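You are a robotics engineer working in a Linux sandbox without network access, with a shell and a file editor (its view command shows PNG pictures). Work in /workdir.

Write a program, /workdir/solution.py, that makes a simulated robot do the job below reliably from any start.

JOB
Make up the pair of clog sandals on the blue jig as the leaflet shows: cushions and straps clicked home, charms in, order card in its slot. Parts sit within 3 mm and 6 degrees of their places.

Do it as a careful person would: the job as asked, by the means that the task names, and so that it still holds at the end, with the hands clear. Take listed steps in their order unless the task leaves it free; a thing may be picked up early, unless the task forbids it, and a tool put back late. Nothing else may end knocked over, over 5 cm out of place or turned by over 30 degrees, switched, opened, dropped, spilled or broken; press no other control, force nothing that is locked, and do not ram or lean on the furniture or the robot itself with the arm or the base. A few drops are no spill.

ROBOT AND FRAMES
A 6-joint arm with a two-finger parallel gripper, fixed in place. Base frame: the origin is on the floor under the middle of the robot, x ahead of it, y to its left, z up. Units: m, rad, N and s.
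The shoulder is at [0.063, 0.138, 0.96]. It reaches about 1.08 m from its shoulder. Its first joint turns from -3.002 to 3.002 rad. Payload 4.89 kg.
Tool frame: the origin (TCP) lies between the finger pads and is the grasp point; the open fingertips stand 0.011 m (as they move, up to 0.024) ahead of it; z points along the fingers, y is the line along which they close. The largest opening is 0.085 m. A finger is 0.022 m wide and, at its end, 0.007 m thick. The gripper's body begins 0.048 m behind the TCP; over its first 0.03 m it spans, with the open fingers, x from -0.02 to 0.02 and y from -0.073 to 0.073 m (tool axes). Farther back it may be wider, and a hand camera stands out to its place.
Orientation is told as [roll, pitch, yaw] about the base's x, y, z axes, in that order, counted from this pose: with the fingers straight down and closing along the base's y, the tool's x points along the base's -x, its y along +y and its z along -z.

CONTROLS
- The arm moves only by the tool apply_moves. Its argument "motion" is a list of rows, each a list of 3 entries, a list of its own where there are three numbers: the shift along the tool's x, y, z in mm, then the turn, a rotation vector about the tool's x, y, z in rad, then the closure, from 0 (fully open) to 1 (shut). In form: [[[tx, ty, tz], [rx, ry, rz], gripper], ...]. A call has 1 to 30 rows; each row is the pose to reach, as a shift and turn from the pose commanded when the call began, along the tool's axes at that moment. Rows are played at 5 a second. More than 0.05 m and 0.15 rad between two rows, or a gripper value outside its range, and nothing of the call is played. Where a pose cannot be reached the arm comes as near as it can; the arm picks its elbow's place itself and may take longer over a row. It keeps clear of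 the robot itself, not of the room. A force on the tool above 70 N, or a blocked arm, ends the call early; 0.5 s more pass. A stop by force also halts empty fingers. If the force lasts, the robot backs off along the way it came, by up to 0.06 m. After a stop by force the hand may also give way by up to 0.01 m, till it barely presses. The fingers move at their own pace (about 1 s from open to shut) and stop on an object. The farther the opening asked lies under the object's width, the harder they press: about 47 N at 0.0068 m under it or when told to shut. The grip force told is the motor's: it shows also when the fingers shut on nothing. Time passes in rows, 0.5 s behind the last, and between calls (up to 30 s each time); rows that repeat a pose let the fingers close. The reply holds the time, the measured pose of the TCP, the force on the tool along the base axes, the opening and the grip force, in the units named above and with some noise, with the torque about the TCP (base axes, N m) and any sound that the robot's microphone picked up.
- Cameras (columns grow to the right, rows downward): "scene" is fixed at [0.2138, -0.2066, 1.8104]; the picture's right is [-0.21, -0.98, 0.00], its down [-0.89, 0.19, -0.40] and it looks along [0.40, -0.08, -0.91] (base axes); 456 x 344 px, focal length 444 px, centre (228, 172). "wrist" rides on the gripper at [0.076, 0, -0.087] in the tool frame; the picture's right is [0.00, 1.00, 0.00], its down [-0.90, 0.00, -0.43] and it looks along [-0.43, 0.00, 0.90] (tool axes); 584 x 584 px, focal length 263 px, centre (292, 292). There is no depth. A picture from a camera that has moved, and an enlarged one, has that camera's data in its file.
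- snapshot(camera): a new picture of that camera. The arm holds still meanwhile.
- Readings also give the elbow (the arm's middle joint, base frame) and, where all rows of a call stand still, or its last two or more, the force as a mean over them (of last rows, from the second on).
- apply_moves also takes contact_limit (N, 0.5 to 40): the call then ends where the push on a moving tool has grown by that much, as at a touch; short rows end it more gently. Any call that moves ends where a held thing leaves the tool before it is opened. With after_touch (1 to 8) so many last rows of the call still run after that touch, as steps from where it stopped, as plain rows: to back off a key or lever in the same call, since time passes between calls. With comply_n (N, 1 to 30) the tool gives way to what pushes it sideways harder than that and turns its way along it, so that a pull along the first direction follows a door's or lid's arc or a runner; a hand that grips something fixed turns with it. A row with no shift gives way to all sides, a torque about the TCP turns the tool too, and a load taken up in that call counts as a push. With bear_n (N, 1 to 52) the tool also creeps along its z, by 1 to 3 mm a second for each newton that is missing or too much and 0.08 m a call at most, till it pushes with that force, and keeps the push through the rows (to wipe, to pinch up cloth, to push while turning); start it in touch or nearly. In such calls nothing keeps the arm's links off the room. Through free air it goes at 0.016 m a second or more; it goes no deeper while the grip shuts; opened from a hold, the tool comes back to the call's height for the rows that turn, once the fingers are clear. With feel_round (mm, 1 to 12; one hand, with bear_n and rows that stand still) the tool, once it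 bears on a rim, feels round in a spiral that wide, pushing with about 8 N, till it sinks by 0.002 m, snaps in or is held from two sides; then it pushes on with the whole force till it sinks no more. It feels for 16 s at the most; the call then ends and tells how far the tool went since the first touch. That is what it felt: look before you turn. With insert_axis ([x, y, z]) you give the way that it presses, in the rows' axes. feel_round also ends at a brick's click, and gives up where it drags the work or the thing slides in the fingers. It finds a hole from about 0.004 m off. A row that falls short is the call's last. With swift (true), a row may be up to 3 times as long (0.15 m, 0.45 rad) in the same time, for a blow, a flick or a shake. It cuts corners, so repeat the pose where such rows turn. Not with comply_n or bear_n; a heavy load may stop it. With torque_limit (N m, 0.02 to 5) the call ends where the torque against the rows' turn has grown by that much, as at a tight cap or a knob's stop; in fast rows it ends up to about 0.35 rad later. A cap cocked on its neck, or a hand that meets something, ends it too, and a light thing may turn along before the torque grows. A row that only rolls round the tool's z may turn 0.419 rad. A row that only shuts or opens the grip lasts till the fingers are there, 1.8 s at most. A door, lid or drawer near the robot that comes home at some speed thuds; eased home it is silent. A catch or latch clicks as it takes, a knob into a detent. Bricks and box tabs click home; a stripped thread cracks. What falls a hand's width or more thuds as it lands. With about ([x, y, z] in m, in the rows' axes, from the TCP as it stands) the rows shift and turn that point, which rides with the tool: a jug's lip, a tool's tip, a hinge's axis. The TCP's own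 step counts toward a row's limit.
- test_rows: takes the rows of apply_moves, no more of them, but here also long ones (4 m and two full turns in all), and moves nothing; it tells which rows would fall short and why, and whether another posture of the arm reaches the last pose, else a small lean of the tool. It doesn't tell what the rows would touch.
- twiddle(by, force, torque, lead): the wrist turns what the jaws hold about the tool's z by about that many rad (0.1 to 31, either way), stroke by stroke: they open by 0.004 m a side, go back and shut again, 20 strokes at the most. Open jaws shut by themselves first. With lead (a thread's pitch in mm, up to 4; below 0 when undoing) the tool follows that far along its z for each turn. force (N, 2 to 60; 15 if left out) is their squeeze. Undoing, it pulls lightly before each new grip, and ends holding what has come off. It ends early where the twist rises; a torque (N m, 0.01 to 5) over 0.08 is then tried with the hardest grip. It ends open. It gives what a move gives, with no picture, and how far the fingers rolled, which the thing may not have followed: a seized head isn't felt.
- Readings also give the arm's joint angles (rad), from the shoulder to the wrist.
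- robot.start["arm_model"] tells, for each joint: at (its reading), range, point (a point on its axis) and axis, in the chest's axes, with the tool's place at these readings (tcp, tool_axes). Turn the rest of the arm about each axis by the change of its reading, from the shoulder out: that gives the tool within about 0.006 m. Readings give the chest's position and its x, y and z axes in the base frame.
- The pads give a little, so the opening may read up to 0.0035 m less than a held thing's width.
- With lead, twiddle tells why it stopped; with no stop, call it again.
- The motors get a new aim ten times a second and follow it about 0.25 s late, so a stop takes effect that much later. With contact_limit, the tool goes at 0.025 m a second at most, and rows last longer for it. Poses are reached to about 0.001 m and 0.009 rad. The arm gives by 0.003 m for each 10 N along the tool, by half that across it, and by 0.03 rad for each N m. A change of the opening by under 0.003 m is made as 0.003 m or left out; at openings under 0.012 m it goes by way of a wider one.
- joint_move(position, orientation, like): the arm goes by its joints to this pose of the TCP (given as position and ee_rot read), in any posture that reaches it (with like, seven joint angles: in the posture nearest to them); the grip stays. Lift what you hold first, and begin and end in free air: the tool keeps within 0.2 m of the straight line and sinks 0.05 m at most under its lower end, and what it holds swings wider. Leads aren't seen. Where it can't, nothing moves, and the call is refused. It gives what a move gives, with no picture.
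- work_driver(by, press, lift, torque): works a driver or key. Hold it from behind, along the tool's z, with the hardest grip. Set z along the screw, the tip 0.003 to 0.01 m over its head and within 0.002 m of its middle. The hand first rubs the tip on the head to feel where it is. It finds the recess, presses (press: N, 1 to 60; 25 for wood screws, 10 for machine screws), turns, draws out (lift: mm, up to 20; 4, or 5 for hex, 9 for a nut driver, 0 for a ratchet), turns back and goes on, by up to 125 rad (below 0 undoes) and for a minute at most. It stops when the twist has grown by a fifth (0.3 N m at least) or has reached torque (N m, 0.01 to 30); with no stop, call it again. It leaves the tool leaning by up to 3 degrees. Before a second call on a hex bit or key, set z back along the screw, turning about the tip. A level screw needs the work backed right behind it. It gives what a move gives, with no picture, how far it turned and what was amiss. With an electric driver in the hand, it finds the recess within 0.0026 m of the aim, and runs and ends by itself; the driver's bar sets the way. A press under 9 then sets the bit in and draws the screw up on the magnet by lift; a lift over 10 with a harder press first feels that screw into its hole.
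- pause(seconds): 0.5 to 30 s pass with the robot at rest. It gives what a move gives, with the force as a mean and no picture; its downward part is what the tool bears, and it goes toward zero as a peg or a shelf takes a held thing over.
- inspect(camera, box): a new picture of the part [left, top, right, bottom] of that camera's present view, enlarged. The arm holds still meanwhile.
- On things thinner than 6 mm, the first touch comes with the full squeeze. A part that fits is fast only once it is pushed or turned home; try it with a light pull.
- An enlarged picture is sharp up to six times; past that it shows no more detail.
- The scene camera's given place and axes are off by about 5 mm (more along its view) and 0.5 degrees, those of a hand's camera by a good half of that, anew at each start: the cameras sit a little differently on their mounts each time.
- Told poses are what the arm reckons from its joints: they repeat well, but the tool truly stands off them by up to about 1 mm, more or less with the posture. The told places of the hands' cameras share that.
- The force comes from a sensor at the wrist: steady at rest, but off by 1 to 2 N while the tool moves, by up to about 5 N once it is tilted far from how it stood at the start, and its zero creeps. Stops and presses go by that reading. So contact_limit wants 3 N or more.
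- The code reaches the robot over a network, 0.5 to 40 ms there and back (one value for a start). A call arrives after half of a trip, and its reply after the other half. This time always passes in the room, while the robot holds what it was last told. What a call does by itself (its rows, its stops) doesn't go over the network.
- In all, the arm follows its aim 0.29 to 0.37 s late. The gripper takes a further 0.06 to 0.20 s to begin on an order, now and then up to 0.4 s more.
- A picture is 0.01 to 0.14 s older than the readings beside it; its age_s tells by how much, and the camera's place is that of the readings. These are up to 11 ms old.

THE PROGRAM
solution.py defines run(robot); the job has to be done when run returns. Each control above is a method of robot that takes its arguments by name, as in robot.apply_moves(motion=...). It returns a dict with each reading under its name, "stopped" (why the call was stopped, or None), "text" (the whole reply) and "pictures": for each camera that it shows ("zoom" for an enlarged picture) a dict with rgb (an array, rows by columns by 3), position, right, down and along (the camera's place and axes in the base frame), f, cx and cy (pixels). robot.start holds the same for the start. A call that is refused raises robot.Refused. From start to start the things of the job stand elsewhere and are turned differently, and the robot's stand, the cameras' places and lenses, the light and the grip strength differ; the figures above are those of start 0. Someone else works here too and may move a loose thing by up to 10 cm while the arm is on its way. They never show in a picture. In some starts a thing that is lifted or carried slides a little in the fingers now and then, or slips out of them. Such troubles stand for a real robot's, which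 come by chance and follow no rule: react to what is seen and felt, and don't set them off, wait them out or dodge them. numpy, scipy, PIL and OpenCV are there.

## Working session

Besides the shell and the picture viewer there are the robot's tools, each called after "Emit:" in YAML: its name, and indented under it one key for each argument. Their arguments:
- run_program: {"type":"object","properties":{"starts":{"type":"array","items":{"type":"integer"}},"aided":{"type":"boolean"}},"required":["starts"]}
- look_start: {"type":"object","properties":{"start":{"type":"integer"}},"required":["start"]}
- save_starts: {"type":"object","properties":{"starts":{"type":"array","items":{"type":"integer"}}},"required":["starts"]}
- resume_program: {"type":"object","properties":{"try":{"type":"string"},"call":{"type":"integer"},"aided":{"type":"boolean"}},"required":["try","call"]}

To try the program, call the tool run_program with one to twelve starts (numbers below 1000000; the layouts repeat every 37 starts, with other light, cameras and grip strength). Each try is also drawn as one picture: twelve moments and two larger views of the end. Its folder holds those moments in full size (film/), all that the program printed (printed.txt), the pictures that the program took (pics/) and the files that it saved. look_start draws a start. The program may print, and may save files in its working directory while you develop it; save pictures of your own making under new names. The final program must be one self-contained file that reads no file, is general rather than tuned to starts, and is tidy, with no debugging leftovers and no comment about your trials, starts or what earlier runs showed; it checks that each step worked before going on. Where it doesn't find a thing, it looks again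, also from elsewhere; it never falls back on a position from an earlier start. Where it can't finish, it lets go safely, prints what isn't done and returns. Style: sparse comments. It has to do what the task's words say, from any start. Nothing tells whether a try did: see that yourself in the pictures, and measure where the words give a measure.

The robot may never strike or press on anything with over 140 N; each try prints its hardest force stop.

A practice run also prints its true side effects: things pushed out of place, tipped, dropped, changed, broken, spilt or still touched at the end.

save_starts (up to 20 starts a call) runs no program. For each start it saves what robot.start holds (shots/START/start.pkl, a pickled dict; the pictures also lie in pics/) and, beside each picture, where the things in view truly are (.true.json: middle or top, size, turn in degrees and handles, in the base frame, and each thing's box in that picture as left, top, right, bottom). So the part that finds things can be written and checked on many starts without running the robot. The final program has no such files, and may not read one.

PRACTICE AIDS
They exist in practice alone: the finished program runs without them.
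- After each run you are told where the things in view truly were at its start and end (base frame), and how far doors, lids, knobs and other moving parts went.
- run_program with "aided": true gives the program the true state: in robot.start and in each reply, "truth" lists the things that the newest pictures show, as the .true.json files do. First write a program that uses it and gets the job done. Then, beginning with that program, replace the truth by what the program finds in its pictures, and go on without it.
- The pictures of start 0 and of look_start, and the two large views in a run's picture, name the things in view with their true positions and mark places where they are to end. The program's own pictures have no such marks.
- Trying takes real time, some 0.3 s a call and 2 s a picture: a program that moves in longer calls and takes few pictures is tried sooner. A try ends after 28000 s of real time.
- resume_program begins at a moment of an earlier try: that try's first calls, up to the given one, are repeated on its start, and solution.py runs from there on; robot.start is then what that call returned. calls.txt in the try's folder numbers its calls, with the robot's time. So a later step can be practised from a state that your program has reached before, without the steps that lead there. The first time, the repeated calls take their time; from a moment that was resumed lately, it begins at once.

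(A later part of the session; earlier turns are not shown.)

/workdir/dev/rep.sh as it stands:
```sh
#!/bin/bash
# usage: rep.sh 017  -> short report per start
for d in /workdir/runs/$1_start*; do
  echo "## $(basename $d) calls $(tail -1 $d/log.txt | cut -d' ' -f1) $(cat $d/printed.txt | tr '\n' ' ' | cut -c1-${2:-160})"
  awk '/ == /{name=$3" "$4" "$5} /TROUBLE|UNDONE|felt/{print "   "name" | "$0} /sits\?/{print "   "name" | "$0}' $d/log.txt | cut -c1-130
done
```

Emit:
run_program:
  starts: [0,1,2,3,4,5,6,7,8,9,10,11]
  aided: true

```text
start 0: the program ran to its end; ended at 726 s after 448 calls; force stops 0; side effects: none; picture: runs/017_start0/film.png
truly, at the start (base frame, m): pinned heel tip middle [0.769, 0.044, 0.771], turned -27.0 degrees; clog heel middle [0.812, -0.041, 0.757], turned 130.0 degrees; left clog sole middle [0.757, -0.127, 0.769], turned -45.0 degrees; daisy charm middle [0.904, 0.01, 0.759], turned -153.0 degrees; daisy charm middle [0.853, -0.11, 0.759], turned -14.0 degrees; stud charm middle [0.839, 0.106, 0.759], turned -138.0 degrees; pinned heel tip middle [0.329, -0.414, 0.771], turned -45.0 degrees; clog heel middle [0.392, -0.477, 0.757], turned -45.0 degrees; right clog sole middle [0.484, -0.414, 0.769], turned -45.0 degrees; daisy charm middle [0.29, -0.506, 0.759], turned 131.0 degrees; daisy charm middle [0.571, -0.593, 0.759], turned 121.0 degrees; stud charm middle [0.321, -0.633, 0.749], turned -23.0 degrees; order card middle [0.598, -0.535, 0.774], turned -135.0 degrees; heel cushion middle [0.882, 0.093, 0.752], turned 134.0 degrees; heel cushion middle [0.334, -0.551, 0.753], turned 161.0 degrees; toe strap middle [0.942, -0.119, 0.764], turned -125.0 degrees
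truly, at the end (base frame, m): pinned heel tip middle [0.607, -0.18, 0.785], turned -45.0 degrees; clog heel middle [0.607, -0.18, 0.779], turned -44.0 degrees; left clog sole middle [0.669, -0.243, 0.783], turned -45.0 degrees; daisy charm middle [0.904, 0.01, 0.759], turned -153.0 degrees; daisy charm middle [0.853, -0.111, 0.759], turned -14.0 degrees; stud charm middle [0.839, 0.106, 0.759], turned -138.0 degrees; pinned heel tip middle [0.527, -0.26, 0.785], turned -46.0 degrees; clog heel middle [0.526, -0.26, 0.779], turned -45.0 degrees; right clog sole middle [0.588, -0.322, 0.783], turned -45.0 degrees; daisy charm middle [0.29, -0.506, 0.759], turned 131.0 degrees; daisy charm middle [0.571, -0.593, 0.759], turned 121.0 degrees; stud charm middle [0.321, -0.633, 0.749], turned -23.0 degrees; order card middle [0.598, -0.534, 0.774], turned -135.0 degrees; heel cushion middle [0.607, -0.181, 0.808], turned 135.0 degrees; heel cushion middle [0.527, -0.26, 0.808], turned 135.0 degrees; toe strap middle [0.718, -0.297, 0.795], turned 135.0 degrees
Stopped: the right instep strap could not be fitted
Traceback (most recent call last):
  File "solution.py", line 1976, in run
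    job.assemble()
    ~~~~~~~~~~~~^^
  File "solution.py", line 1941, in assemble
    raise Trouble(f'the {step.name} could not be fitted')
<run_path>.Trouble: the right instep strap could not be fitted
Not done: right instep strap, left daisy 1, left daisy 2, right daisy 1, right daisy 2, left stud, right stud, order card

start 1: the program ran to its end; ended at 993 s after 565 calls; force stops 0; side effects: none; picture: runs/017_start1/film.png
truly, at the start (base frame, m): pinned heel tip middle [0.653, 0.009, 0.771], turned 142.0 degrees; clog heel middle [0.713, 0.069, 0.757], turned 129.0 degrees; left clog sole middle [0.615, -0.127, 0.769], turned -45.0 degrees; daisy charm middle [0.774, -0.081, 0.759], turned 174.0 degrees; daisy charm middle [0.941, -0.151, 0.75], turned -36.0 degrees; stud charm middle [0.766, -0.008, 0.759], turned -117.0 degrees; pinned heel tip middle [0.177, -0.431, 0.771], turned -10.0 degrees; clog heel middle [0.251, -0.477, 0.757], turned -45.0 degrees; right clog sole middle [0.332, -0.41, 0.769], turned -45.0 degrees; daisy charm middle [0.173, -0.584, 0.759], turned 163.0 degrees; daisy charm middle [0.193, -0.548, 0.759], turned -50.0 degrees; stud charm middle [0.313, -0.501, 0.759], turned 78.0 degrees; order card middle [0.457, -0.534, 0.774], turned -135.0 degrees; heel cushion middle [0.661, 0.141, 0.751], turned -136.0 degrees; heel cushion middle [0.078, -0.455, 0.753], turned 91.0 degrees; toe strap middle [0.824, -0.237, 0.76], turned -45.0 degrees
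truly, at the end (base frame, m): pinned heel tip middle [0.465, -0.181, 0.785], turned -45.0 degrees; clog heel middle [0.465, -0.181, 0.779], turned -45.0 degrees; left clog sole middle [0.528, -0.244, 0.783], turned -46.0 degrees; daisy charm middle [0.586, -0.288, 0.817], turned -91.0 degrees; daisy charm middle [0.566, -0.307, 0.817], turned -90.0 degrees; stud charm middle [0.547, -0.259, 0.827], turned -68.0 degrees; pinned heel tip middle [0.385, -0.261, 0.785], turned -44.0 degrees; clog heel middle [0.385, -0.261, 0.779], turned -44.0 degrees; right clog sole middle [0.447, -0.322, 0.783], turned -44.0 degrees; daisy charm middle [0.51, -0.361, 0.817], turned -45.0 degrees; daisy charm middle [0.492, -0.38, 0.817], turned 91.0 degrees; stud charm middle [0.462, -0.342, 0.827], turned 81.0 degrees; order card middle [0.591, -0.386, 0.787], turned -135.0 degrees; heel cushion middle [0.465, -0.181, 0.808], turned -46.0 degrees; heel cushion middle [0.385, -0.261, 0.808], turned -44.0 degrees; toe strap middle [0.576, -0.297, 0.795], turned -46.0 degrees
The sandals are made up.

start 2: the program ran to its end; ended at 1204 s after 667 calls; force stops 0; side effects: none; picture: runs/017_start2/film.png
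truly, at the start (base frame, m): pinned heel tip middle [0.893, 0.005, 0.771], turned -132.0 degrees; clog heel middle [0.921, -0.154, 0.757], turned -146.0 degrees; left clog sole middle [0.757, -0.127, 0.769], turned -45.0 degrees; daisy charm middle [0.849, 0.079, 0.759], turned -53.0 degrees; pinned heel tip middle [0.357, -0.436, 0.771], turned 124.0 degrees; clog heel middle [0.389, -0.53, 0.757], turned -42.0 degrees; right clog sole middle [0.473, -0.41, 0.769], turned -45.0 degrees; daisy charm middle [0.373, -0.639, 0.757], turned -43.0 degrees; daisy charm middle [0.31, -0.518, 0.759], turned 103.0 degrees; stud charm middle [0.233, -0.523, 0.75], turned -156.0 degrees; order card middle [0.598, -0.534, 0.774], turned -135.0 degrees; heel cushion middle [0.832, 0.049, 0.753], turned 149.0 degrees; heel cushion middle [0.251, -0.445, 0.753], turned 84.0 degrees; toe strap middle [0.753, 0.026, 0.764], turned 56.0 degrees; toe strap middle [0.469, -0.693, 0.764], turned -44.0 degrees; instep strap middle [1.056, -0.121, 0.757], turned 13.0 degrees
truly, at the end (base frame, m): left clog sole middle [0.668, -0.243, 0.783], turned -45.0 degrees; daisy charm middle [0.633, -0.381, 0.817], turned -44.0 degrees; daisy charm middle [0.727, -0.287, 0.817], turned 44.0 degrees; stud charm middle [0.688, -0.258, 0.827], turned -163.0 degrees; pinned heel tip middle [0.527, -0.26, 0.785], turned -45.0 degrees; clog heel middle [0.527, -0.261, 0.779], turned -45.0 degrees; right clog sole middle [0.59, -0.322, 0.783], turned -45.0 degrees; daisy charm middle [0.653, -0.362, 0.817], turned 44.0 degrees; daisy charm middle [0.708, -0.306, 0.817], turned -1.0 degrees; stud charm middle [0.604, -0.342, 0.827], turned 98.0 degrees; order card middle [0.732, -0.385, 0.787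], turned -135.0 degrees; heel cushion middle [0.606, -0.181, 0.808], turned 134.0 degrees; heel cushion middle [0.527, -0.26, 0.808], turned 135.0 degrees; toe strap middle [0.717, -0.297, 0.795], turned -46.0 degrees; toe strap middle [0.643, -0.371, 0.795], turned -45.0 degrees; instep strap middle [0.604, -0.342, 0.8], turned -45.0 degrees
The sandals are made up.

start 3: the program ran to its end; ended at 1026 s after 602 calls; force stops 0; side effects: none; picture: runs/017_start3/film.png
truly, at the start (base frame, m): pinned heel tip middle [0.773, 0.024, 0.771], turned 58.0 degrees; clog heel middle [0.854, -0.091, 0.757], turned 174.0 degrees; left clog sole middle [0.757, -0.127, 0.769], turned -45.0 degrees; daisy charm middle [0.855, -0.279, 0.759], turned 130.0 degrees; pinned heel tip middle [0.288, -0.583, 0.769], turned -83.0 degrees; clog heel middle [0.392, -0.477, 0.757], turned -45.0 degrees; right clog sole middle [0.473, -0.41, 0.769], turned -45.0 degrees; daisy charm middle [0.404, -0.577, 0.759], turned -154.0 degrees; daisy charm middle [0.322, -0.508, 0.759], turned 159.0 degrees; stud charm middle [0.456, -0.65, 0.759], turned -21.0 degrees; order card middle [0.598, -0.534, 0.774], turned -135.0 degrees; heel cushion middle [0.851, 0.056, 0.753], turned -39.0 degrees; heel cushion middle [0.257, -0.453, 0.753], turned -79.0 degrees; toe strap middle [0.979, -0.229, 0.758], turned -45.0 degrees; toe strap middle [0.313, -0.411, 0.764], turned -161.0 degrees; instep strap middle [1.008, -0.095, 0.774], turned -47.0 degrees
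truly, at the end (base frame, m): clog heel middle [0.606, -0.18, 0.779], turned -45.0 degrees; left clog sole middle [0.67, -0.243, 0.783], turned -45.0 degrees; daisy charm middle [0.728, -0.287, 0.817], turned 180.0 degrees; daisy charm middle [0.633, -0.383, 0.817], turned -90.0 degrees; stud charm middle [0.69, -0.258, 0.827], turned -17.0 degrees; clog heel middle [0.528, -0.26, 0.779], turned -45.0 degrees; right clog sole middle [0.59, -0.323, 0.783], turned -45.0 degrees; daisy charm middle [0.709, -0.307, 0.817], turned -136.0 degrees; daisy charm middle [0.653, -0.364, 0.817], turned -135.0 degrees; stud charm middle [0.604, -0.344, 0.827], turned 50.0 degrees; order card middle [0.733, -0.385, 0.787], turned -135.0 degrees; heel cushion middle [0.607, -0.181, 0.808], turned -45.0 degrees; heel cushion middle [0.528, -0.26, 0.808], turned -45.0 degrees; toe strap middle [0.719, -0.297, 0.795], turned 135.0 degrees; toe strap middle [0.643, -0.373, 0.795], turned -46.0 degrees; instep strap middle [0.69, -0.258, 0.8], turned -46.0 degrees
The sandals are made up.

start 4: the program ran to its end; ended at 1190 s after 719 calls; force stops 0; side effects: none; picture: runs/017_start4/film.png
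truly, at the start (base frame, m): pinned heel tip middle [0.701, -0.01, 0.771], turned 29.0 degrees; clog heel middle [0.613, -0.061, 0.757], turned -105.0 degrees; left clog sole middle [0.58, -0.162, 0.769], turned -45.0 degrees; daisy charm middle [0.712, -0.305, 0.759], turned -6.0 degrees; daisy charm middle [0.696, 0.09, 0.75], turned 137.0 degrees; stud charm middle [0.781, -0.274, 0.75], turned -121.0 degrees; pinned heel tip middle [0.152, -0.449, 0.771], turned -45.0 degrees; clog heel middle [0.215, -0.512, 0.757], turned -45.0 degrees; right clog sole middle [0.313, -0.452, 0.769], turned -55.0 degrees; daisy charm middle [0.126, -0.546, 0.759], turned 115.0 degrees; daisy charm middle [0.098, -0.47, 0.759], turned 43.0 degrees; stud charm middle [0.07, -0.503, 0.759], turned -54.0 degrees; order card middle [0.421, -0.57, 0.774], turned -135.0 degrees; heel cushion middle [0.607, 0.069, 0.753], turned 80.0 degrees; heel cushion middle [0.116, -0.621, 0.75], turned 120.0 degrees; toe strap middle [0.731, -0.179, 0.764], turned 60.0 degrees
truly, at the end (base frame, m): clog heel middle [0.43, -0.216, 0.779], turned -45.0 degrees; left clog sole middle [0.493, -0.279, 0.783], turned -45.0 degrees; daisy charm middle [0.552, -0.323, 0.817], turned -45.0 degrees; daisy charm middle [0.457, -0.417, 0.817], turned 140.0 degrees; stud charm middle [0.513, -0.294, 0.827], turned -132.0 degrees; pinned heel tip middle [0.351, -0.296, 0.785], turned -45.0 degrees; right clog sole middle [0.413, -0.358, 0.783], turned -45.0 degrees; daisy charm middle [0.476, -0.398, 0.817], turned -135.0 degrees; daisy charm middle [0.532, -0.342, 0.817], turned 90.0 degrees; stud charm middle [0.428, -0.378, 0.827], turned -131.0 degrees; order card middle [0.555, -0.421, 0.787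], turned -134.0 degrees; heel cushion middle [0.43, -0.216, 0.808], turned -44.0 degrees; heel cushion middle [0.351, -0.296, 0.808], turned 135.0 degrees; toe strap middle [0.542, -0.332, 0.795], turned -45.0 degrees; toe strap middle [0.467, -0.408, 0.795], turned -45.0 degrees; instep strap middle [0.513, -0.293, 0.8], turned -45.0 degrees
The sandals are made up.

start 5: the program ran to its end; ended at 961 s after 559 calls; force stops 0; side effects: none; picture: runs/017_start5/film.png
truly, at the start (base frame, m): pinned heel tip middle [0.744, -0.043, 0.769], turned 155.0 degrees; clog heel middle [0.559, -0.081, 0.757], turned -67.0 degrees; left clog sole middle [0.58, -0.233, 0.769], turned -45.0 degrees; daisy charm middle [0.614, 0.028, 0.748], turned -22.0 degrees; daisy charm middle [0.871, -0.236, 0.759], turned -137.0 degrees; stud charm middle [0.722, -0.121, 0.759], turned -17.0 degrees; pinned heel tip middle [0.212, -0.6, 0.771], turned -35.0 degrees; clog heel middle [0.098, -0.676, 0.754], turned 57.0 degrees; right clog sole middle [0.297, -0.516, 0.769], turned -45.0 degrees; daisy charm middle [0.081, -0.537, 0.759], turned 37.0 degrees; stud charm middle [0.166, -0.486, 0.759], turned 104.0 degrees; order card middle [0.421, -0.641, 0.774], turned -135.0 degrees; heel cushion middle [0.613, -0.007, 0.753], turned -140.0 degrees; heel cushion middle [0.036, -0.597, 0.753], turned 8.0 degrees; toe strap middle [0.687, -0.154, 0.764], turned -130.0 degrees; toe strap middle [0.244, -0.747, 0.769], turned -40.0 degrees
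truly, at the end (base frame, m): pinned heel tip middle [0.351, -0.366, 0.785], turned -45.0 degrees; clog heel middle [0.43, -0.287, 0.779], turned -45.0 degrees; left clog sole middle [0.492, -0.349, 0.783], turned -46.0 degrees; daisy charm middle [0.531, -0.413, 0.817], turned 90.0 degrees; daisy charm middle [0.55, -0.393, 0.817], turned 134.0 degrees; stud charm middle [0.511, -0.365, 0.827], turned 24.0 degrees; pinned heel tip middle [0.43, -0.287, 0.785], turned -45.0 degrees; clog heel middle [0.351, -0.366, 0.779], turned -45.0 degrees; right clog sole middle [0.413, -0.428, 0.783], turned -45.0 degrees; daisy charm middle [0.475, -0.468, 0.817], turned 89.0 degrees; daisy charm middle [0.456, -0.486, 0.817], turned -92.0 degrees; stud charm middle [0.428, -0.448, 0.827], turned 153.0 degrees; order card middle [0.556, -0.492, 0.787], turned -135.0 degrees; heel cushion middle [0.43, -0.287, 0.808], turned -43.0 degrees; heel cushion middle [0.351, -0.366, 0.808], turned -45.0 degrees; toe strap middle [0.541, -0.403, 0.795], turned -45.0 degrees
Stopped: list index out of range
Traceback (most recent call last):
  File "solution.py", line 1976, in run
    job.assemble()
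    ~~~~~~~~~~~~^^
  File "solution.py", line 1952, in assemble
    self.attempt(step)
    ~~~~~~~~~~~~^^^^^^
  File "solution.py", line 1905, in attempt
    return self.set_down(plan.place) if plan.staged else self.insert(step, plan)
                                                         ~~~~~~~~~~~^^^^^^^^^^^^
  File "solution.py", line 1777, in insert
    self.confirm(step, thing, clicks)
    ~~~~~~~~~~~~^^^^^^^^^^^^^^^^^^^^^
  File "solution.py", line 1828, in confirm
    if not self.sits(step, thing) and not (step.clicks and hand.clicks > clicks):
           ~~~~~~~~~^^^^^^^^^^^^^
  File "solution.py", line 1815, in sits
    self.refit(step.base.thing, views, doubt=1.5)
    ~~~~~~~~~~^^^^^^^^^^^^^^^^^^^^^^^^^^^^^^^^^^^
  File "solution.py", line 1717, in refit
    fit = refine(thing.kind.shape, thing.T, views, (2.5 * doubt, 1.5, 1, 0.6), spread, 600, others)
  File "solution.py", line 517, in refine
    points, *rest = match_edges(shape, T, view, max(2.0, reach * scale), count=count, others=others)
                    ~~~~~~~~~~~^^^^^^^^^^^^^^^^^^^^^^^^^^^^^^^^^^^^^^^^^^^^^^^^^^^^^^^^^^^^^^^^^^^^^
  File "solution.py", line 496, in match_edges
    along, contrast = find_edges(view, pixels + shift, normal, reach, np.where(kind == 0, shape.paint[k], -1))
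                      ~~~~~~~~~~^^^^^^^^^^^^^^^^^^^^^^^^^^^^^^^^^^^^^^^^^^^^^^^^^^^^^^^^^^^^^^^^^^^^^^^^^^^^^^
  File "solution.py", line 263, in find_edges
    odds = np.tanh(sample(view.odds[paint], line[paints == paint]) / 2)
                          ~~~~~~~~~^^^^^^^
IndexError: list index out of range
Not done: order card

start 6: the program ran to its end; ended at 1070 s after 628 calls; force stops 0; side effects: none; picture: runs/017_start6/film.png
truly, at the start (base frame, m): pinned heel tip middle [0.583, -0.018, 0.771], turned -45.0 degrees; clog heel middle [0.711, -0.013, 0.757], turned 82.0 degrees; left clog sole middle [0.58, -0.162, 0.769], turned -45.0 degrees; daisy charm middle [0.435, -0.079, 0.75], turned 70.0 degrees; daisy charm middle [0.797, -0.141, 0.759], turned 68.0 degrees; stud charm middle [0.73, -0.154, 0.759], turned -47.0 degrees; pinned heel tip middle [0.127, -0.449, 0.771], turned -157.0 degrees; clog heel middle [0.215, -0.513, 0.757], turned -45.0 degrees; right clog sole middle [0.297, -0.446, 0.769], turned -45.0 degrees; daisy charm middle [0.098, -0.56, 0.759], turned 100.0 degrees; order card middle [0.421, -0.57, 0.774], turned -135.0 degrees; heel cushion middle [0.596, 0.07, 0.753], turned 59.0 degrees; heel cushion middle [0.145, -0.558, 0.753], turned -68.0 degrees; toe strap middle [0.681, -0.126, 0.764], turned -32.0 degrees; toe strap middle [0.255, -0.595, 0.764], turned -178.0 degrees; instep strap middle [0.766, -0.231, 0.761], turned 158.0 degrees
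truly, at the end (base frame, m): pinned heel tip middle [0.43, -0.216, 0.785], turned -45.0 degrees; clog heel middle [0.431, -0.216, 0.779], turned -46.0 degrees; left clog sole middle [0.493, -0.278, 0.783], turned -45.0 degrees; daisy charm middle [0.551, -0.322, 0.817], turned 134.0 degrees; daisy charm middle [0.532, -0.342, 0.817], turned 89.0 degrees; stud charm middle [0.513, -0.293, 0.827], turned 29.0 degrees; pinned heel tip middle [0.351, -0.296, 0.785], turned -45.0 degrees; clog heel middle [0.351, -0.296, 0.779], turned -45.0 degrees; right clog sole middle [0.413, -0.358, 0.783], turned -45.0 degrees; daisy charm middle [0.476, -0.397, 0.817], turned -46.0 degrees; daisy charm middle [0.457, -0.416, 0.817], turned -134.0 degrees; stud charm middle [0.428, -0.378, 0.827], turned 161.0 degrees; order card middle [0.554, -0.42, 0.787], turned -135.0 degrees; heel cushion middle [0.431, -0.216, 0.808], turned 134.0 degrees; heel cushion middle [0.351, -0.296, 0.808], turned 134.0 degrees; toe strap middle [0.467, -0.407, 0.795], turned -45.0 degrees
Stopped: list index out of range
Traceback (most recent call last):
  File "solution.py", line 1976, in run
    job.assemble()
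    ~~~~~~~~~~~~^^
  File "solution.py", line 1952, in assemble
    self.attempt(step)
    ~~~~~~~~~~~~^^^^^^
  File "solution.py", line 1905, in attempt
    return self.set_down(plan.place) if plan.staged else self.insert(step, plan)
                                                         ~~~~~~~~~~~^^^^^^^^^^^^
  File "solution.py", line 1777, in insert
    self.confirm(step, thing, clicks)
    ~~~~~~~~~~~~^^^^^^^^^^^^^^^^^^^^^
  File "solution.py", line 1828, in confirm
    if not self.sits(step, thing) and not (step.clicks and hand.clicks > clicks):
           ~~~~~~~~~^^^^^^^^^^^^^
  File "solution.py", line 1815, in sits
    self.refit(step.base.thing, views, doubt=1.5)
    ~~~~~~~~~~^^^^^^^^^^^^^^^^^^^^^^^^^^^^^^^^^^^
  File "solution.py", line 1717, in refit
    fit = refine(thing.kind.shape, thing.T, views, (2.5 * doubt, 1.5, 1, 0.6), spread, 600, others)
  File "solution.py", line 517, in refine
    points, *rest = match_edges(shape, T, view, max(2.0, reach * scale), count=count, others=others)
                    ~~~~~~~~~~~^^^^^^^^^^^^^^^^^^^^^^^^^^^^^^^^^^^^^^^^^^^^^^^^^^^^^^^^^^^^^^^^^^^^^
  File "solution.py", line 496, in match_edges
    along, contrast = find_edges(view, pixels + shift, normal, reach, np.where(kind == 0, shape.paint[k], -1))
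                      ~~~~~~~~~~^^^^^^^^^^^^^^^^^^^^^^^^^^^^^^^^^^^^^^^^^^^^^^^^^^^^^^^^^^^^^^^^^^^^^^^^^^^^^^
  File "solution.py", line 263, in find_edges
    odds = np.tanh(sample(view.odds[paint], line[paints == paint]) / 2)
                          ~~~~~~~~~^^^^^^^
IndexError: list index out of range
Not done: order card

start 7: the program ran to its end; ended at 152 s after 83 calls; force stops 0; side effects: none; picture: runs/017_start7/film.png
truly, at the start (base frame, m): pinned heel tip middle [0.833, 0.081, 0.769], turned 134.0 degrees; clog heel middle [0.928, -0.201, 0.754], turned 49.0 degrees; left clog sole middle [0.694, -0.156, 0.769], turned -40.0 degrees; daisy charm middle [0.656, 0.03, 0.759], turned -151.0 degrees; daisy charm middle [0.84, 0.004, 0.759], turned 98.0 degrees; pinned heel tip middle [0.233, -0.445, 0.771], turned -151.0 degrees; clog heel middle [0.339, -0.507, 0.757], turned -47.0 degrees; right clog sole middle [0.403, -0.41, 0.769], turned -45.0 degrees; daisy charm middle [0.282, -0.627, 0.759], turned -41.0 degrees; daisy charm middle [0.416, -0.691, 0.759], turned 6.0 degrees; stud charm middle [0.465, -0.635, 0.759], turned 85.0 degrees; order card middle [0.527, -0.534, 0.774], turned -135.0 degrees; heel cushion middle [0.776, -0.028, 0.753], turned -159.0 degrees; heel cushion middle [0.192, -0.523, 0.753], turned -29.0 degrees; toe strap middle [0.883, -0.131, 0.764], turned 102.0 degrees; toe strap middle [0.384, -0.549, 0.769], turned -45.0 degrees
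truly, at the end (base frame, m): pinned heel tip middle [0.535, -0.181, 0.785], turned -45.0 degrees; clog heel middle [0.928, -0.201, 0.754], turned 49.0 degrees; left clog sole middle [0.694, -0.156, 0.769], turned -40.0 degrees; daisy charm middle [0.656, 0.03, 0.759], turned -151.0 degrees; daisy charm middle [0.84, 0.004, 0.759], turned 98.0 degrees; pinned heel tip middle [0.456, -0.26, 0.788], turned -44.0 degrees; clog heel middle [0.339, -0.507, 0.757], turned -46.0 degrees; right clog sole middle [0.403, -0.41, 0.769], turned -45.0 degrees; daisy charm middle [0.282, -0.627, 0.759], turned -41.0 degrees; daisy charm middle [0.416, -0.691, 0.759], turned 6.0 degrees; stud charm middle [0.465, -0.635, 0.759], turned 85.0 degrees; order card middle [0.527, -0.534, 0.774], turned -135.0 degrees; heel cushion middle [0.776, -0.028, 0.753], turned -159.0 degrees; heel cushion middle [0.192, -0.523, 0.753], turned -29.0 degrees; toe strap middle [0.883, -0.131, 0.764], turned 102.0 degrees; toe strap middle [0.384, -0.549, 0.769], turned -45.0 degrees
Stopped: list index out of range
Traceback (most recent call last):
  File "solution.py", line 1976, in run
    job.assemble()
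    ~~~~~~~~~~~~^^
  File "solution.py", line 1952, in assemble
    self.attempt(step)
    ~~~~~~~~~~~~^^^^^^
  File "solution.py", line 1905, in attempt
    return self.set_down(plan.place) if plan.staged else self.insert(step, plan)
                                                         ~~~~~~~~~~~^^^^^^^^^^^^
  File "solution.py", line 1777, in insert
    self.confirm(step, thing, clicks)
    ~~~~~~~~~~~~^^^^^^^^^^^^^^^^^^^^^
  File "solution.py", line 1828, in confirm
    if not self.sits(step, thing) and not (step.clicks and hand.clicks > clicks):
           ~~~~~~~~~^^^^^^^^^^^^^
  File "solution.py", line 1815, in sits
    self.refit(step.base.thing, views, doubt=1.5)
    ~~~~~~~~~~^^^^^^^^^^^^^^^^^^^^^^^^^^^^^^^^^^^
  File "solution.py", line 1717, in refit
    fit = refine(thing.kind.shape, thing.T, views, (2.5 * doubt, 1.5, 1, 0.6), spread, 600, others)
  File "solution.py", line 517, in refine
    points, *rest = match_edges(shape, T, view, max(2.0, reach * scale), count=count, others=others)
                    ~~~~~~~~~~~^^^^^^^^^^^^^^^^^^^^^^^^^^^^^^^^^^^^^^^^^^^^^^^^^^^^^^^^^^^^^^^^^^^^^
  File "solution.py", line 496, in match_edges
    along, contrast = find_edges(view, pixels + shift, normal, reach, np.where(kind == 0, shape.paint[k], -1))
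                      ~~~~~~~~~~^^^^^^^^^^^^^^^^^^^^^^^^^^^^^^^^^^^^^^^^^^^^^^^^^^^^^^^^^^^^^^^^^^^^^^^^^^^^^^
  File "solution.py", line 263, in find_edges
    odds = np.tanh(sample(view.odds[paint], line[paints == paint]) / 2)
                          ~~~~~~~~~^^^^^^^
IndexError: list index out of range
Not done: right heel tip, left heel, right heel, left sole, right sole, left cushion, right cushion, left toe strap, right toe strap, left instep strap, right instep strap, left daisy 1, left daisy 2, right daisy 1, right daisy 2, left stud, right stud, order card

start 8: the program ran to its end; ended at 969 s after 577 calls; force stops 0; side effects: none; picture: runs/017_start8/film.png
truly, at the start (base frame, m): pinned heel tip middle [0.571, 0.014, 0.771], turned -146.0 degrees; clog heel middle [0.697, -0.086, 0.757], turned 104.0 degrees; left clog sole middle [0.58, -0.162, 0.769], turned -45.0 degrees; daisy charm middle [0.708, 0.04, 0.759], turned 59.0 degrees; daisy charm middle [0.663, 0.081, 0.759], turned -17.0 degrees; stud charm middle [0.613, -0.032, 0.759], turned 114.0 degrees; pinned heel tip middle [0.169, -0.57, 0.771], turned -37.0 degrees; clog heel middle [0.394, -0.667, 0.754], turned -164.0 degrees; right clog sole middle [0.297, -0.446, 0.769], turned -45.0 degrees; daisy charm middle [0.105, -0.503, 0.759], turned 60.0 degrees; daisy charm middle [0.246, -0.494, 0.759], turned -65.0 degrees; stud charm middle [0.184, -0.757, 0.748], turned -119.0 degrees; order card middle [0.421, -0.57, 0.774], turned -135.0 degrees; heel cushion middle [0.651, 0.049, 0.753], turned -45.0 degrees; heel cushion middle [0.047, -0.548, 0.751], turned 125.0 degrees; toe strap middle [0.711, -0.286, 0.764], turned 97.0 degrees
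truly, at the end (base frame, m): clog heel middle [0.429, -0.215, 0.779], turned -46.0 degrees; left clog sole middle [0.492, -0.277, 0.783], turned -46.0 degrees; daisy charm middle [0.531, -0.34, 0.817], turned 0.0 degrees; daisy charm middle [0.457, -0.416, 0.817], turned -44.0 degrees; stud charm middle [0.511, -0.292, 0.827], turned 141.0 degrees; clog heel middle [0.35, -0.296, 0.779], turned -45.0 degrees; right clog sole middle [0.413, -0.358, 0.783], turned -45.0 degrees; daisy charm middle [0.476, -0.397, 0.817], turned 91.0 degrees; daisy charm middle [0.55, -0.322, 0.817], turned -45.0 degrees; stud charm middle [0.427, -0.377, 0.827], turned -72.0 degrees; order card middle [0.555, -0.421, 0.787], turned -136.0 degrees; heel cushion middle [0.43, -0.215, 0.808], turned 135.0 degrees; heel cushion middle [0.35, -0.296, 0.808], turned -46.0 degrees; toe strap middle [0.54, -0.331, 0.795], turned -45.0 degrees; toe strap middle [0.466, -0.407, 0.795], turned -44.0 degrees; instep strap middle [0.511, -0.292, 0.8], turned -46.0 degrees
The sandals are made up.

start 9: the program ran to its end; ended at 964 s after 542 calls; force stops 0; side effects: none; picture: runs/017_start9/film.png
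truly, at the start (base frame, m): pinned heel tip middle [0.605, 0.125, 0.771], turned 149.0 degrees; clog heel middle [0.744, 0.093, 0.757], turned -26.0 degrees; left clog sole middle [0.615, -0.056, 0.769], turned -45.0 degrees; daisy charm middle [0.754, -0.141, 0.759], turned 50.0 degrees; daisy charm middle [0.891, -0.098, 0.75], turned 170.0 degrees; stud charm middle [0.692, 0.049, 0.759], turned -54.0 degrees; pinned heel tip middle [0.147, -0.516, 0.769], turned -124.0 degrees; clog heel middle [0.269, -0.416, 0.757], turned 69.0 degrees; right clog sole middle [0.332, -0.34, 0.769], turned -45.0 degrees; order card middle [0.457, -0.464, 0.774], turned -135.0 degrees; heel cushion middle [0.661, 0.194, 0.753], turned -65.0 degrees; heel cushion middle [0.143, -0.368, 0.753], turned 62.0 degrees; toe strap middle [0.858, -0.005, 0.769], turned -47.0 degrees; toe strap middle [0.219, -0.479, 0.764], turned -99.0 degrees; instep strap middle [0.884, -0.039, 0.761], turned -71.0 degrees; instep strap middle [0.362, -0.568, 0.761], turned -87.0 degrees
truly, at the end (base frame, m): pinned heel tip middle [0.465, -0.109, 0.785], turned -45.0 degrees; clog heel middle [0.466, -0.109, 0.779], turned -45.0 degrees; left clog sole middle [0.527, -0.172, 0.783], turned -46.0 degrees; daisy charm middle [0.586, -0.216, 0.817], turned 90.0 degrees; daisy charm middle [0.493, -0.31, 0.817], turned 135.0 degrees; stud charm middle [0.548, -0.187, 0.827], turned -174.0 degrees; pinned heel tip middle [0.386, -0.189, 0.785], turned -45.0 degrees; clog heel middle [0.385, -0.19, 0.779], turned -45.0 degrees; right clog sole middle [0.448, -0.252, 0.783], turned -44.0 degrees; daisy charm middle [0.566, -0.235, 0.817], turned -90.0 degrees; daisy charm middle [0.512, -0.291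, 0.817], turned -43.0 degrees; stud charm middle [0.463, -0.272, 0.827], turned 52.0 degrees; order card middle [0.591, -0.316, 0.787], turned -135.0 degrees; heel cushion middle [0.465, -0.11, 0.808], turned 135.0 degrees; heel cushion middle [0.386, -0.19, 0.808], turned 135.0 degrees; toe strap middle [0.576, -0.226, 0.795], turned 134.0 degrees
The sandals are made up.

start 10: the program ran to its end; ended at 826 s after 497 calls; force stops 0; side effects: none; picture: runs/017_start10/film.png
truly, at the start (base frame, m): pinned heel tip middle [0.743, 0.06, 0.771], turned 116.0 degrees; clog heel middle [0.712, -0.077, 0.757], turned 139.0 degrees; left clog sole middle [0.615, -0.127, 0.769], turned -45.0 degrees; daisy charm middle [0.583, 0.006, 0.759], turned 164.0 degrees; stud charm middle [0.702, 0.011, 0.759], turned 93.0 degrees; pinned heel tip middle [0.154, -0.589, 0.769], turned -140.0 degrees; clog heel middle [0.251, -0.477, 0.757], turned -45.0 degrees; right clog sole middle [0.332, -0.41, 0.769], turned -45.0 degrees; daisy charm middle [0.125, -0.472, 0.759], turned 50.0 degrees; daisy charm middle [0.499, -0.537, 0.759], turned 132.0 degrees; stud charm middle [0.187, -0.496, 0.759], turned 114.0 degrees; order card middle [0.457, -0.534, 0.774], turned -135.0 degrees; heel cushion middle [0.669, 0.096, 0.753], turned 140.0 degrees; heel cushion middle [0.127, -0.431, 0.753], turned 1.0 degrees; toe strap middle [0.777, -0.25, 0.764], turned -46.0 degrees; toe strap middle [0.332, -0.538, 0.764], turned 13.0 degrees
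truly, at the end (base frame, m): pinned heel tip middle [0.465, -0.18, 0.785], turned -45.0 degrees; clog heel middle [0.466, -0.18, 0.779], turned -45.0 degrees; left clog sole middle [0.527, -0.243, 0.783], turned -46.0 degrees; daisy charm middle [0.583, 0.006, 0.759], turned 164.0 degrees; daisy charm middle [0.953, -0.159, 0.75], turned -138.0 degrees; stud charm middle [0.702, 0.011, 0.759], turned 93.0 degrees; clog heel middle [0.387, -0.26, 0.779], turned -45.0 degrees; right clog sole middle [0.449, -0.322, 0.783], turned -45.0 degrees; daisy charm middle [0.125, -0.472, 0.759], turned 50.0 degrees; stud charm middle [0.187, -0.496, 0.759], turned 114.0 degrees; order card middle [0.456, -0.534, 0.774], turned -135.0 degrees; heel cushion middle [0.465, -0.181, 0.808], turned 135.0 degrees; heel cushion middle [0.386, -0.26, 0.808], turned 134.0 degrees; toe strap middle [0.221, -0.409, 0.764], turned 155.0 degrees; toe strap middle [0.332, -0.408, 0.769], turned 135.0 degrees; instep strap middle [0.808, -0.161, 0.774], turned -45.0 degrees
Stopped: the left toe strap could not be fitted
Traceback (most recent call last):
  File "solution.py", line 1976, in run
    job.assemble()
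    ~~~~~~~~~~~~^^
  File "solution.py", line 1941, in assemble
    raise Trouble(f'the {step.name} could not be fitted')
<run_path>.Trouble: the left toe strap could not be fitted
Not done: left toe strap, right toe strap, left instep strap, right instep strap, left daisy 1, left daisy 2, right daisy 1, right daisy 2, left stud, right stud, order card

start 11: the program ran to its end; ended at 964 s after 565 calls; force stops 0; side effects: none; picture: runs/017_start11/film.png
truly, at the start (base frame, m): pinned heel tip middle [0.681, -0.107, 0.771], turned 153.0 degrees; clog heel middle [0.753, -0.187, 0.757], turned -45.0 degrees; left clog sole middle [0.686, -0.268, 0.769], turned -45.0 degrees; daisy charm middle [0.881, -0.107, 0.75], turned -80.0 degrees; daisy charm middle [0.733, -0.023, 0.759], turned 136.0 degrees; stud charm middle [0.914, -0.263, 0.759], turned -172.0 degrees; pinned heel tip middle [0.258, -0.555, 0.771], turned -45.0 degrees; clog heel middle [0.322, -0.619, 0.757], turned -45.0 degrees; right clog sole middle [0.403, -0.552, 0.769], turned -45.0 degrees; daisy charm middle [0.34, -0.897, 0.75], turned 144.0 degrees; daisy charm middle [0.307, -0.689, 0.759], turned -61.0 degrees; stud charm middle [0.476, -0.847, 0.749], turned -161.0 degrees; order card middle [0.527, -0.676, 0.774], turned -135.0 degrees; heel cushion middle [0.808, -0.115, 0.753], turned -145.0 degrees; heel cushion middle [0.232, -0.635, 0.753], turned -70.0 degrees; toe strap middle [0.844, -0.223, 0.764], turned -125.0 degrees
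truly, at the end (base frame, m): clog heel middle [0.536, -0.323, 0.779], turned -45.0 degrees; left clog sole middle [0.598, -0.385, 0.783], turned -45.0 degrees; daisy charm middle [0.656, -0.43, 0.817], turned 90.0 degrees; daisy charm middle [0.563, -0.522, 0.817], turned -180.0 degrees; stud charm middle [0.618, -0.4, 0.827], turned -90.0 degrees; pinned heel tip middle [0.456, -0.402, 0.785], turned -44.0 degrees; clog heel middle [0.456, -0.402, 0.779], turned -44.0 degrees; right clog sole middle [0.519, -0.463, 0.783], turned -44.0 degrees; daisy charm middle [0.582, -0.502, 0.817], turned 45.0 degrees; daisy charm middle [0.637, -0.449, 0.817], turned -135.0 degrees; stud charm middle [0.534, -0.483, 0.827], turned 71.0 degrees; order card middle [0.661, -0.527, 0.787], turned -135.0 degrees; heel cushion middle [0.536, -0.323, 0.808], turned -44.0 degrees; heel cushion middle [0.456, -0.402, 0.808], turned 136.0 degrees; toe strap middle [0.647, -0.439, 0.795], turned 135.0 degrees; toe strap middle [0.573, -0.512, 0.795], turned 136.0 degrees
The sandals are made up.
```

```bash
cd /workdir; dev/rep.sh 017 30; grep -E "plan|==|TROUBLE|examined|missing" runs/017_start0/log.txt | sed -n '/right instep/,$p' | cut -c1-200 | head -30;  grep -E "plan|==|TROUBLE|examined|missing" runs/017_start10/log.txt | sed -n '/left toe/,$p' | cut -c1-200 | head -40
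```

```text
## 017_start0 calls c446 Stopped: the right instep stra
   left cushion 1 | c164 TROUBLE stopped in row 17: the held thing left the tool; the commanded pose is now the measured one
   left toe strap | c247 sits? 0.90 1.11 0.35 [-0.3 -0.3 1.0]
   right instep strap | c353 TROUBLE stopped in row 8: the held thing left the tool; the commanded pose is now the measured one
   right instep strap | c363 TROUBLE the instep strap cannot be taken
   right instep strap | c373 TROUBLE the instep strap cannot be taken
   right instep strap | c383 TROUBLE the instep strap cannot be taken
   right instep strap | c393 TROUBLE the instep strap cannot be taken
   right instep strap | c403 TROUBLE the instep strap cannot be taken
   right instep strap | c413 TROUBLE the instep strap cannot be taken
   right instep strap | c423 TROUBLE the instep strap cannot be taken
   right instep strap | c433 TROUBLE the instep strap cannot be taken
   right instep strap | c443 TROUBLE the instep strap cannot be taken
## 017_start1 calls c563 The sandals are made up. 
   right cushion 1 | c201 sits? 0.72 1.23 2.82 [0.3 0.3 1.2]
   right toe strap | c259 sits? 0.90 1.52 0.17 [-0.4 -0.0 1.5]
   right daisy 2 | c471    felt stopped in row 3: it sank and bears again, or is held from two sides; the commanded pose is now th
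## 017_start10 calls c495 Stopped: the left toe strap co
   left sole 1 | c131 TROUBLE the left sole has moved
   left toe strap | c246 TROUBLE stopped in row 29: the held thing left the tool; the commanded pose is now the measured one
   left toe strap | c276 TROUBLE stopped in row 10: the held thing left the tool; the commanded pose is now the measured one
## 017_start11 calls c563 The sandals are made up. 
   right cushion 1 | c190 TROUBLE the fingers did not get hold of the cushion
   left toe strap | c248 sits? 0.89 1.69 0.11 [0.1 -0.4 1.7]
   left instep strap | c328 sits? 0.82 1.77 0.12 [-0.4 0.3 1.7]
## 017_start2 calls c665 The sandals are made up. 
   left cushion 1 | c179 sits? 0.75 1.32 0.93 [0.7 -0.1 1.1]
   left stud 3 | c566 TROUBLE the fingers did not get hold of the stud
## 017_start3 calls c600 The sandals are made up. 
   left toe strap | c223 TROUBLE the toe strap has moved
   left toe strap | c241 TROUBLE stopped in row 8: the held thing left the tool; the commanded pose is now the measured one
   left instep strap | c331 TROUBLE stopped in row 23: the held thing left the tool; the commanded pose is now the measured one
   right instep strap | c401 sits? 0.80 1.64 0.24 [-0.3 -0.2 1.6]
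## 017_start4 calls c717 The sandals are made up. 
   left heel tip | c39 TROUBLE the heel tip is not where it was seen
   right instep strap | c517 sits? 0.80 1.42 0.19 [-0.1 0.1 1.4]
   left daisy 2 | c579    felt stopped in row 3: it sank and bears again, or is held from two sides; the commanded pose is now the
## 017_start5 calls c557 Stopped: list index out of ran
   left daisy 2 | c408 sits? 0.32 2.68 2.54 [0.1 -2.2 1.5]
   left daisy 2 | c408 TROUBLE the daisy does not sit in its place
## 017_start6 calls c626 Stopped: list index out of ran
   right cushion 1 | c237 TROUBLE the cushion does not go in
   right instep strap | c401 TROUBLE the fingers did not get hold of the instep strap
   right instep strap | c416 TROUBLE the fingers did not get hold of the instep strap
## 017_start7 calls c81 Stopped: list index out of ran
## 017_start8 calls c575 The sandals are made up. 
   left sole 1 | c128 TROUBLE stopped in row 5: the held thing left the tool; the commanded pose is now the measured one
   left sole 3 | c140 TROUBLE the left sole has moved
   right instep strap | c363 sits? 0.79 1.50 0.15 [0.6 -0.2 1.4]
   left daisy 2 | c422    felt stopped in row 3: it sank and bears again, or is held from two sides; the commanded pose is now the
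   left daisy 2 | c431 sits? 0.82 0.57 0.87 [-0.1 0.2 0.4]
   right daisy 2 | c488    felt stopped in row 3: it sank and bears again, or is held from two sides; the commanded pose is now th
## 017_start9 calls c540 The sandals are made up. 
   right toe strap | c269 sits? 0.87 1.31 0.18 [-0.4 -0.0 1.2]
c328 == right instep strap 1
c332 examined instep strap 0.78 [143.2 -339.2 12.7]r[126.1 -2.3 126.3] tilt 89.93 moved [-0.4 0.1 0.7]
c332 plan staged cost 3.02 w 82 gap 6.00 short 0.00 slants 22.43 67.50 place [-119.0 -299.0 0.0]r[0.0 0.0 0.0]
c343 == right instep strap 2
c347 examined instep strap 0.85 [-118.7 -298.8 0.2]r[0.0 -0.0 0.0] tilt 0.01 moved [0.6 -0.3 0.6]
c347 plan direct cost 0.03 w 24 gap 6.00 short 0.00 slants 0.01 0.00 place [14.6 -59.4 27.0]r[-0.0 0.0 -0.0]
c353 TROUBLE stopped in row 8: the held thing left the tool; the commanded pose is now the measured one
c359 missing []
c359 == right instep strap 4
c363 examined instep strap 0.84 [1.9 -162.8 49.5]r[-177.8 -28.1 -0.0] tilt 179.97 moved [-0.5 0.0 0.1]
c363 TROUBLE the instep strap cannot be taken
c369 missing []
c369 == right instep strap 6
c373 examined instep strap 0.82 [1.8 -162.7 49.5]r[-177.8 -28.1 -0.0] tilt 179.97 moved [-0.1 0.0 -0.0]
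c373 TROUBLE the instep strap cannot be taken
c379 missing []
c379 == right instep strap 8
c383 examined instep strap 0.81 [1.9 -162.6 50.2]r[-177.7 -28.1 -0.2] tilt 179.85 moved [0.2 0.1 0.8]
c383 TROUBLE the instep strap cannot be taken
c389 missing []
c389 == right instep strap 10
c393 examined instep strap 0.84 [1.9 -162.8 49.5]r[-177.8 -28.1 -0.1] tilt 179.96 moved [-0.1 -0.2 -0.7]
c393 TROUBLE the instep strap cannot be taken
c399 missing []
c399 == right instep strap 12
c403 examined instep strap 0.82 [2.0 -162.9 50.3]r[177.8 28.0 0.3] tilt 179.84 moved [0.1 -0.1 0.8]
c403 TROUBLE the instep strap cannot be taken
c409 missing []
c409 == right instep strap 14
c413 examined instep strap 0.85 [1.9 -162.7 49.5]r[-177.8 -28.1 -0.1] tilt 179.96 moved [-0.1 0.2 -0.8]
c235 == left toe strap 1
c239 examined toe strap 0.75 [151.4 228.1 15.8]r[125.9 -2.4 126.4] tilt 89.78 moved [-0.5 0.0 0.8]
c239 plan staged cost 0.70 w 82 gap 6.00 short 0.00 slants 0.22 0.00 place [-102.3 -298.0 15.0]r[0.0 -90.0 0.0]
c246 TROUBLE stopped in row 29: the held thing left the tool; the commanded pose is now the measured one
c252 missing []
c252 == left toe strap 3
c256 examined toe strap 0.80 [48.0 -306.5 15.2]r[-96.0 -46.9 -96.3] tilt 89.82 moved [-0.1 0.0 0.1]
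c256 plan staged cost 2.40 w 82 gap 6.00 short 0.00 slants 44.82 45.00 place [-14.0 -288.0 0.0]r[0.0 0.0 60.0]
c266 == left toe strap 4
c270 examined toe strap 0.90 [-13.5 -287.7 0.8]r[-0.1 -0.2 60.1] tilt 0.19 moved [0.3 0.4 -0.1]
c270 plan direct cost 0.03 w 30 gap 6.00 short 0.00 slants 0.19 0.00 place [62.2 52.4 27.0]r[0.0 0.0 -0.1]
c276 TROUBLE stopped in row 10: the held thing left the tool; the commanded pose is now the measured one
c282 missing []
c282 == left toe strap 6
c286 examined toe strap 0.80 [49.8 -145.1 40.1]r[-141.1 -111.7 -0.1] tilt 179.94 moved [-0.3 -0.2 0.6]
c286 plan staged cost 1.06 w 82 gap 6.00 short 0.00 slants 0.06 0.00 place [-32.0 -199.0 39.4]r[180.0 0.0 0.0]
c296 == left toe strap 7
c300 examined toe strap 0.91 [-31.5 -199.1 40.2]r[180.0 0.1 0.1] tilt 179.92 moved [-0.1 0.1 0.3]
c300 plan staged cost 0.95 w 82 gap 6.00 short 0.00 slants 0.08 0.00 place [-32.0 -199.0 39.4]r[180.0 0.0 0.0]
c310 == left toe strap 8
c314 examined toe strap 0.94 [-31.7 -198.9 39.5]r[180.0 0.1 0.0] tilt 179.99 moved [0.1 0.2 -0.1]
c314 plan staged cost 0.95 w 82 gap 6.00 short 0.00 slants 0.01 0.00 place [-32.0 -199.0 39.4]r[180.0 0.0 0.0]
c324 == left toe strap 9
c328 examined toe strap 0.91 [-32.3 -198.3 39.5]r[180.0 0.5 0.0] tilt 179.99 moved [-0.1 0.3 -0.1]
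c328 plan staged cost 0.95 w 82 gap 6.00 short 0.00 slants 0.01 0.00 place [-32.0 -199.0 39.4]r[180.0 0.0 0.0]
c338 == left toe strap 10
c342 examined toe strap 0.94 [-31.5 -198.6 39.6]r[180.0 -0.4 0.0] tilt 180.00 moved [0.1 0.0 -0.3]
c342 plan staged cost 0.95 w 82 gap 6.00 short 0.00 slants 0.00 0.00 place [-32.0 -199.0 39.4]r[180.0 0.0 0.0]
c352 == left toe strap 11
c356 examined toe strap 0.90 [-32.4 -199.0 40.3]r[180.0 -0.1 0.1] tilt 179.92 moved [0.1 0.2 0.6]
c356 plan staged cost 0.95 w 82 gap 6.00 short 0.00 slants 0.08 0.00 place [-32.0 -199.0 39.4]r[180.0 0.0 0.0]
c366 == left toe strap 12
c370 examined toe strap 0.92 [-31.4 -198.8 39.6]r[180.0 0.8 0.0] tilt 179.99 moved [0.0 0.1 -0.4]
c370 plan staged cost 0.95 w 82 gap 6.00 short 0.00 slants 0.01 0.00 place [-32.0 -199.0 39.4]r[180.0 0.0 0.0]
c380 == left toe strap 13
c384 examined toe strap 0.90 [-31.6 -199.2 39.6]r[180.0 0.8 0.0] tilt 179.99 moved [0.3 0.3 -0.1]
c384 plan staged cost 0.95 w 82 gap 6.00 short 0.00 slants 0.01 0.00 place [-32.0 -199.0 39.4]r[180.0 0.0 0.0]
c394 == left toe strap 14
c398 examined toe strap 0.90 [-31.4 -198.8 40.4]r[-180.0 0.1 -0.1] tilt 179.94 moved [-0.0 0.2 0.6]
c398 plan staged cost 0.95 w 82 gap 6.00 short 0.00 slants 0.06 0.00 place [-32.0 -199.0 39.4]r[180.0 0.0 0.0]
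```

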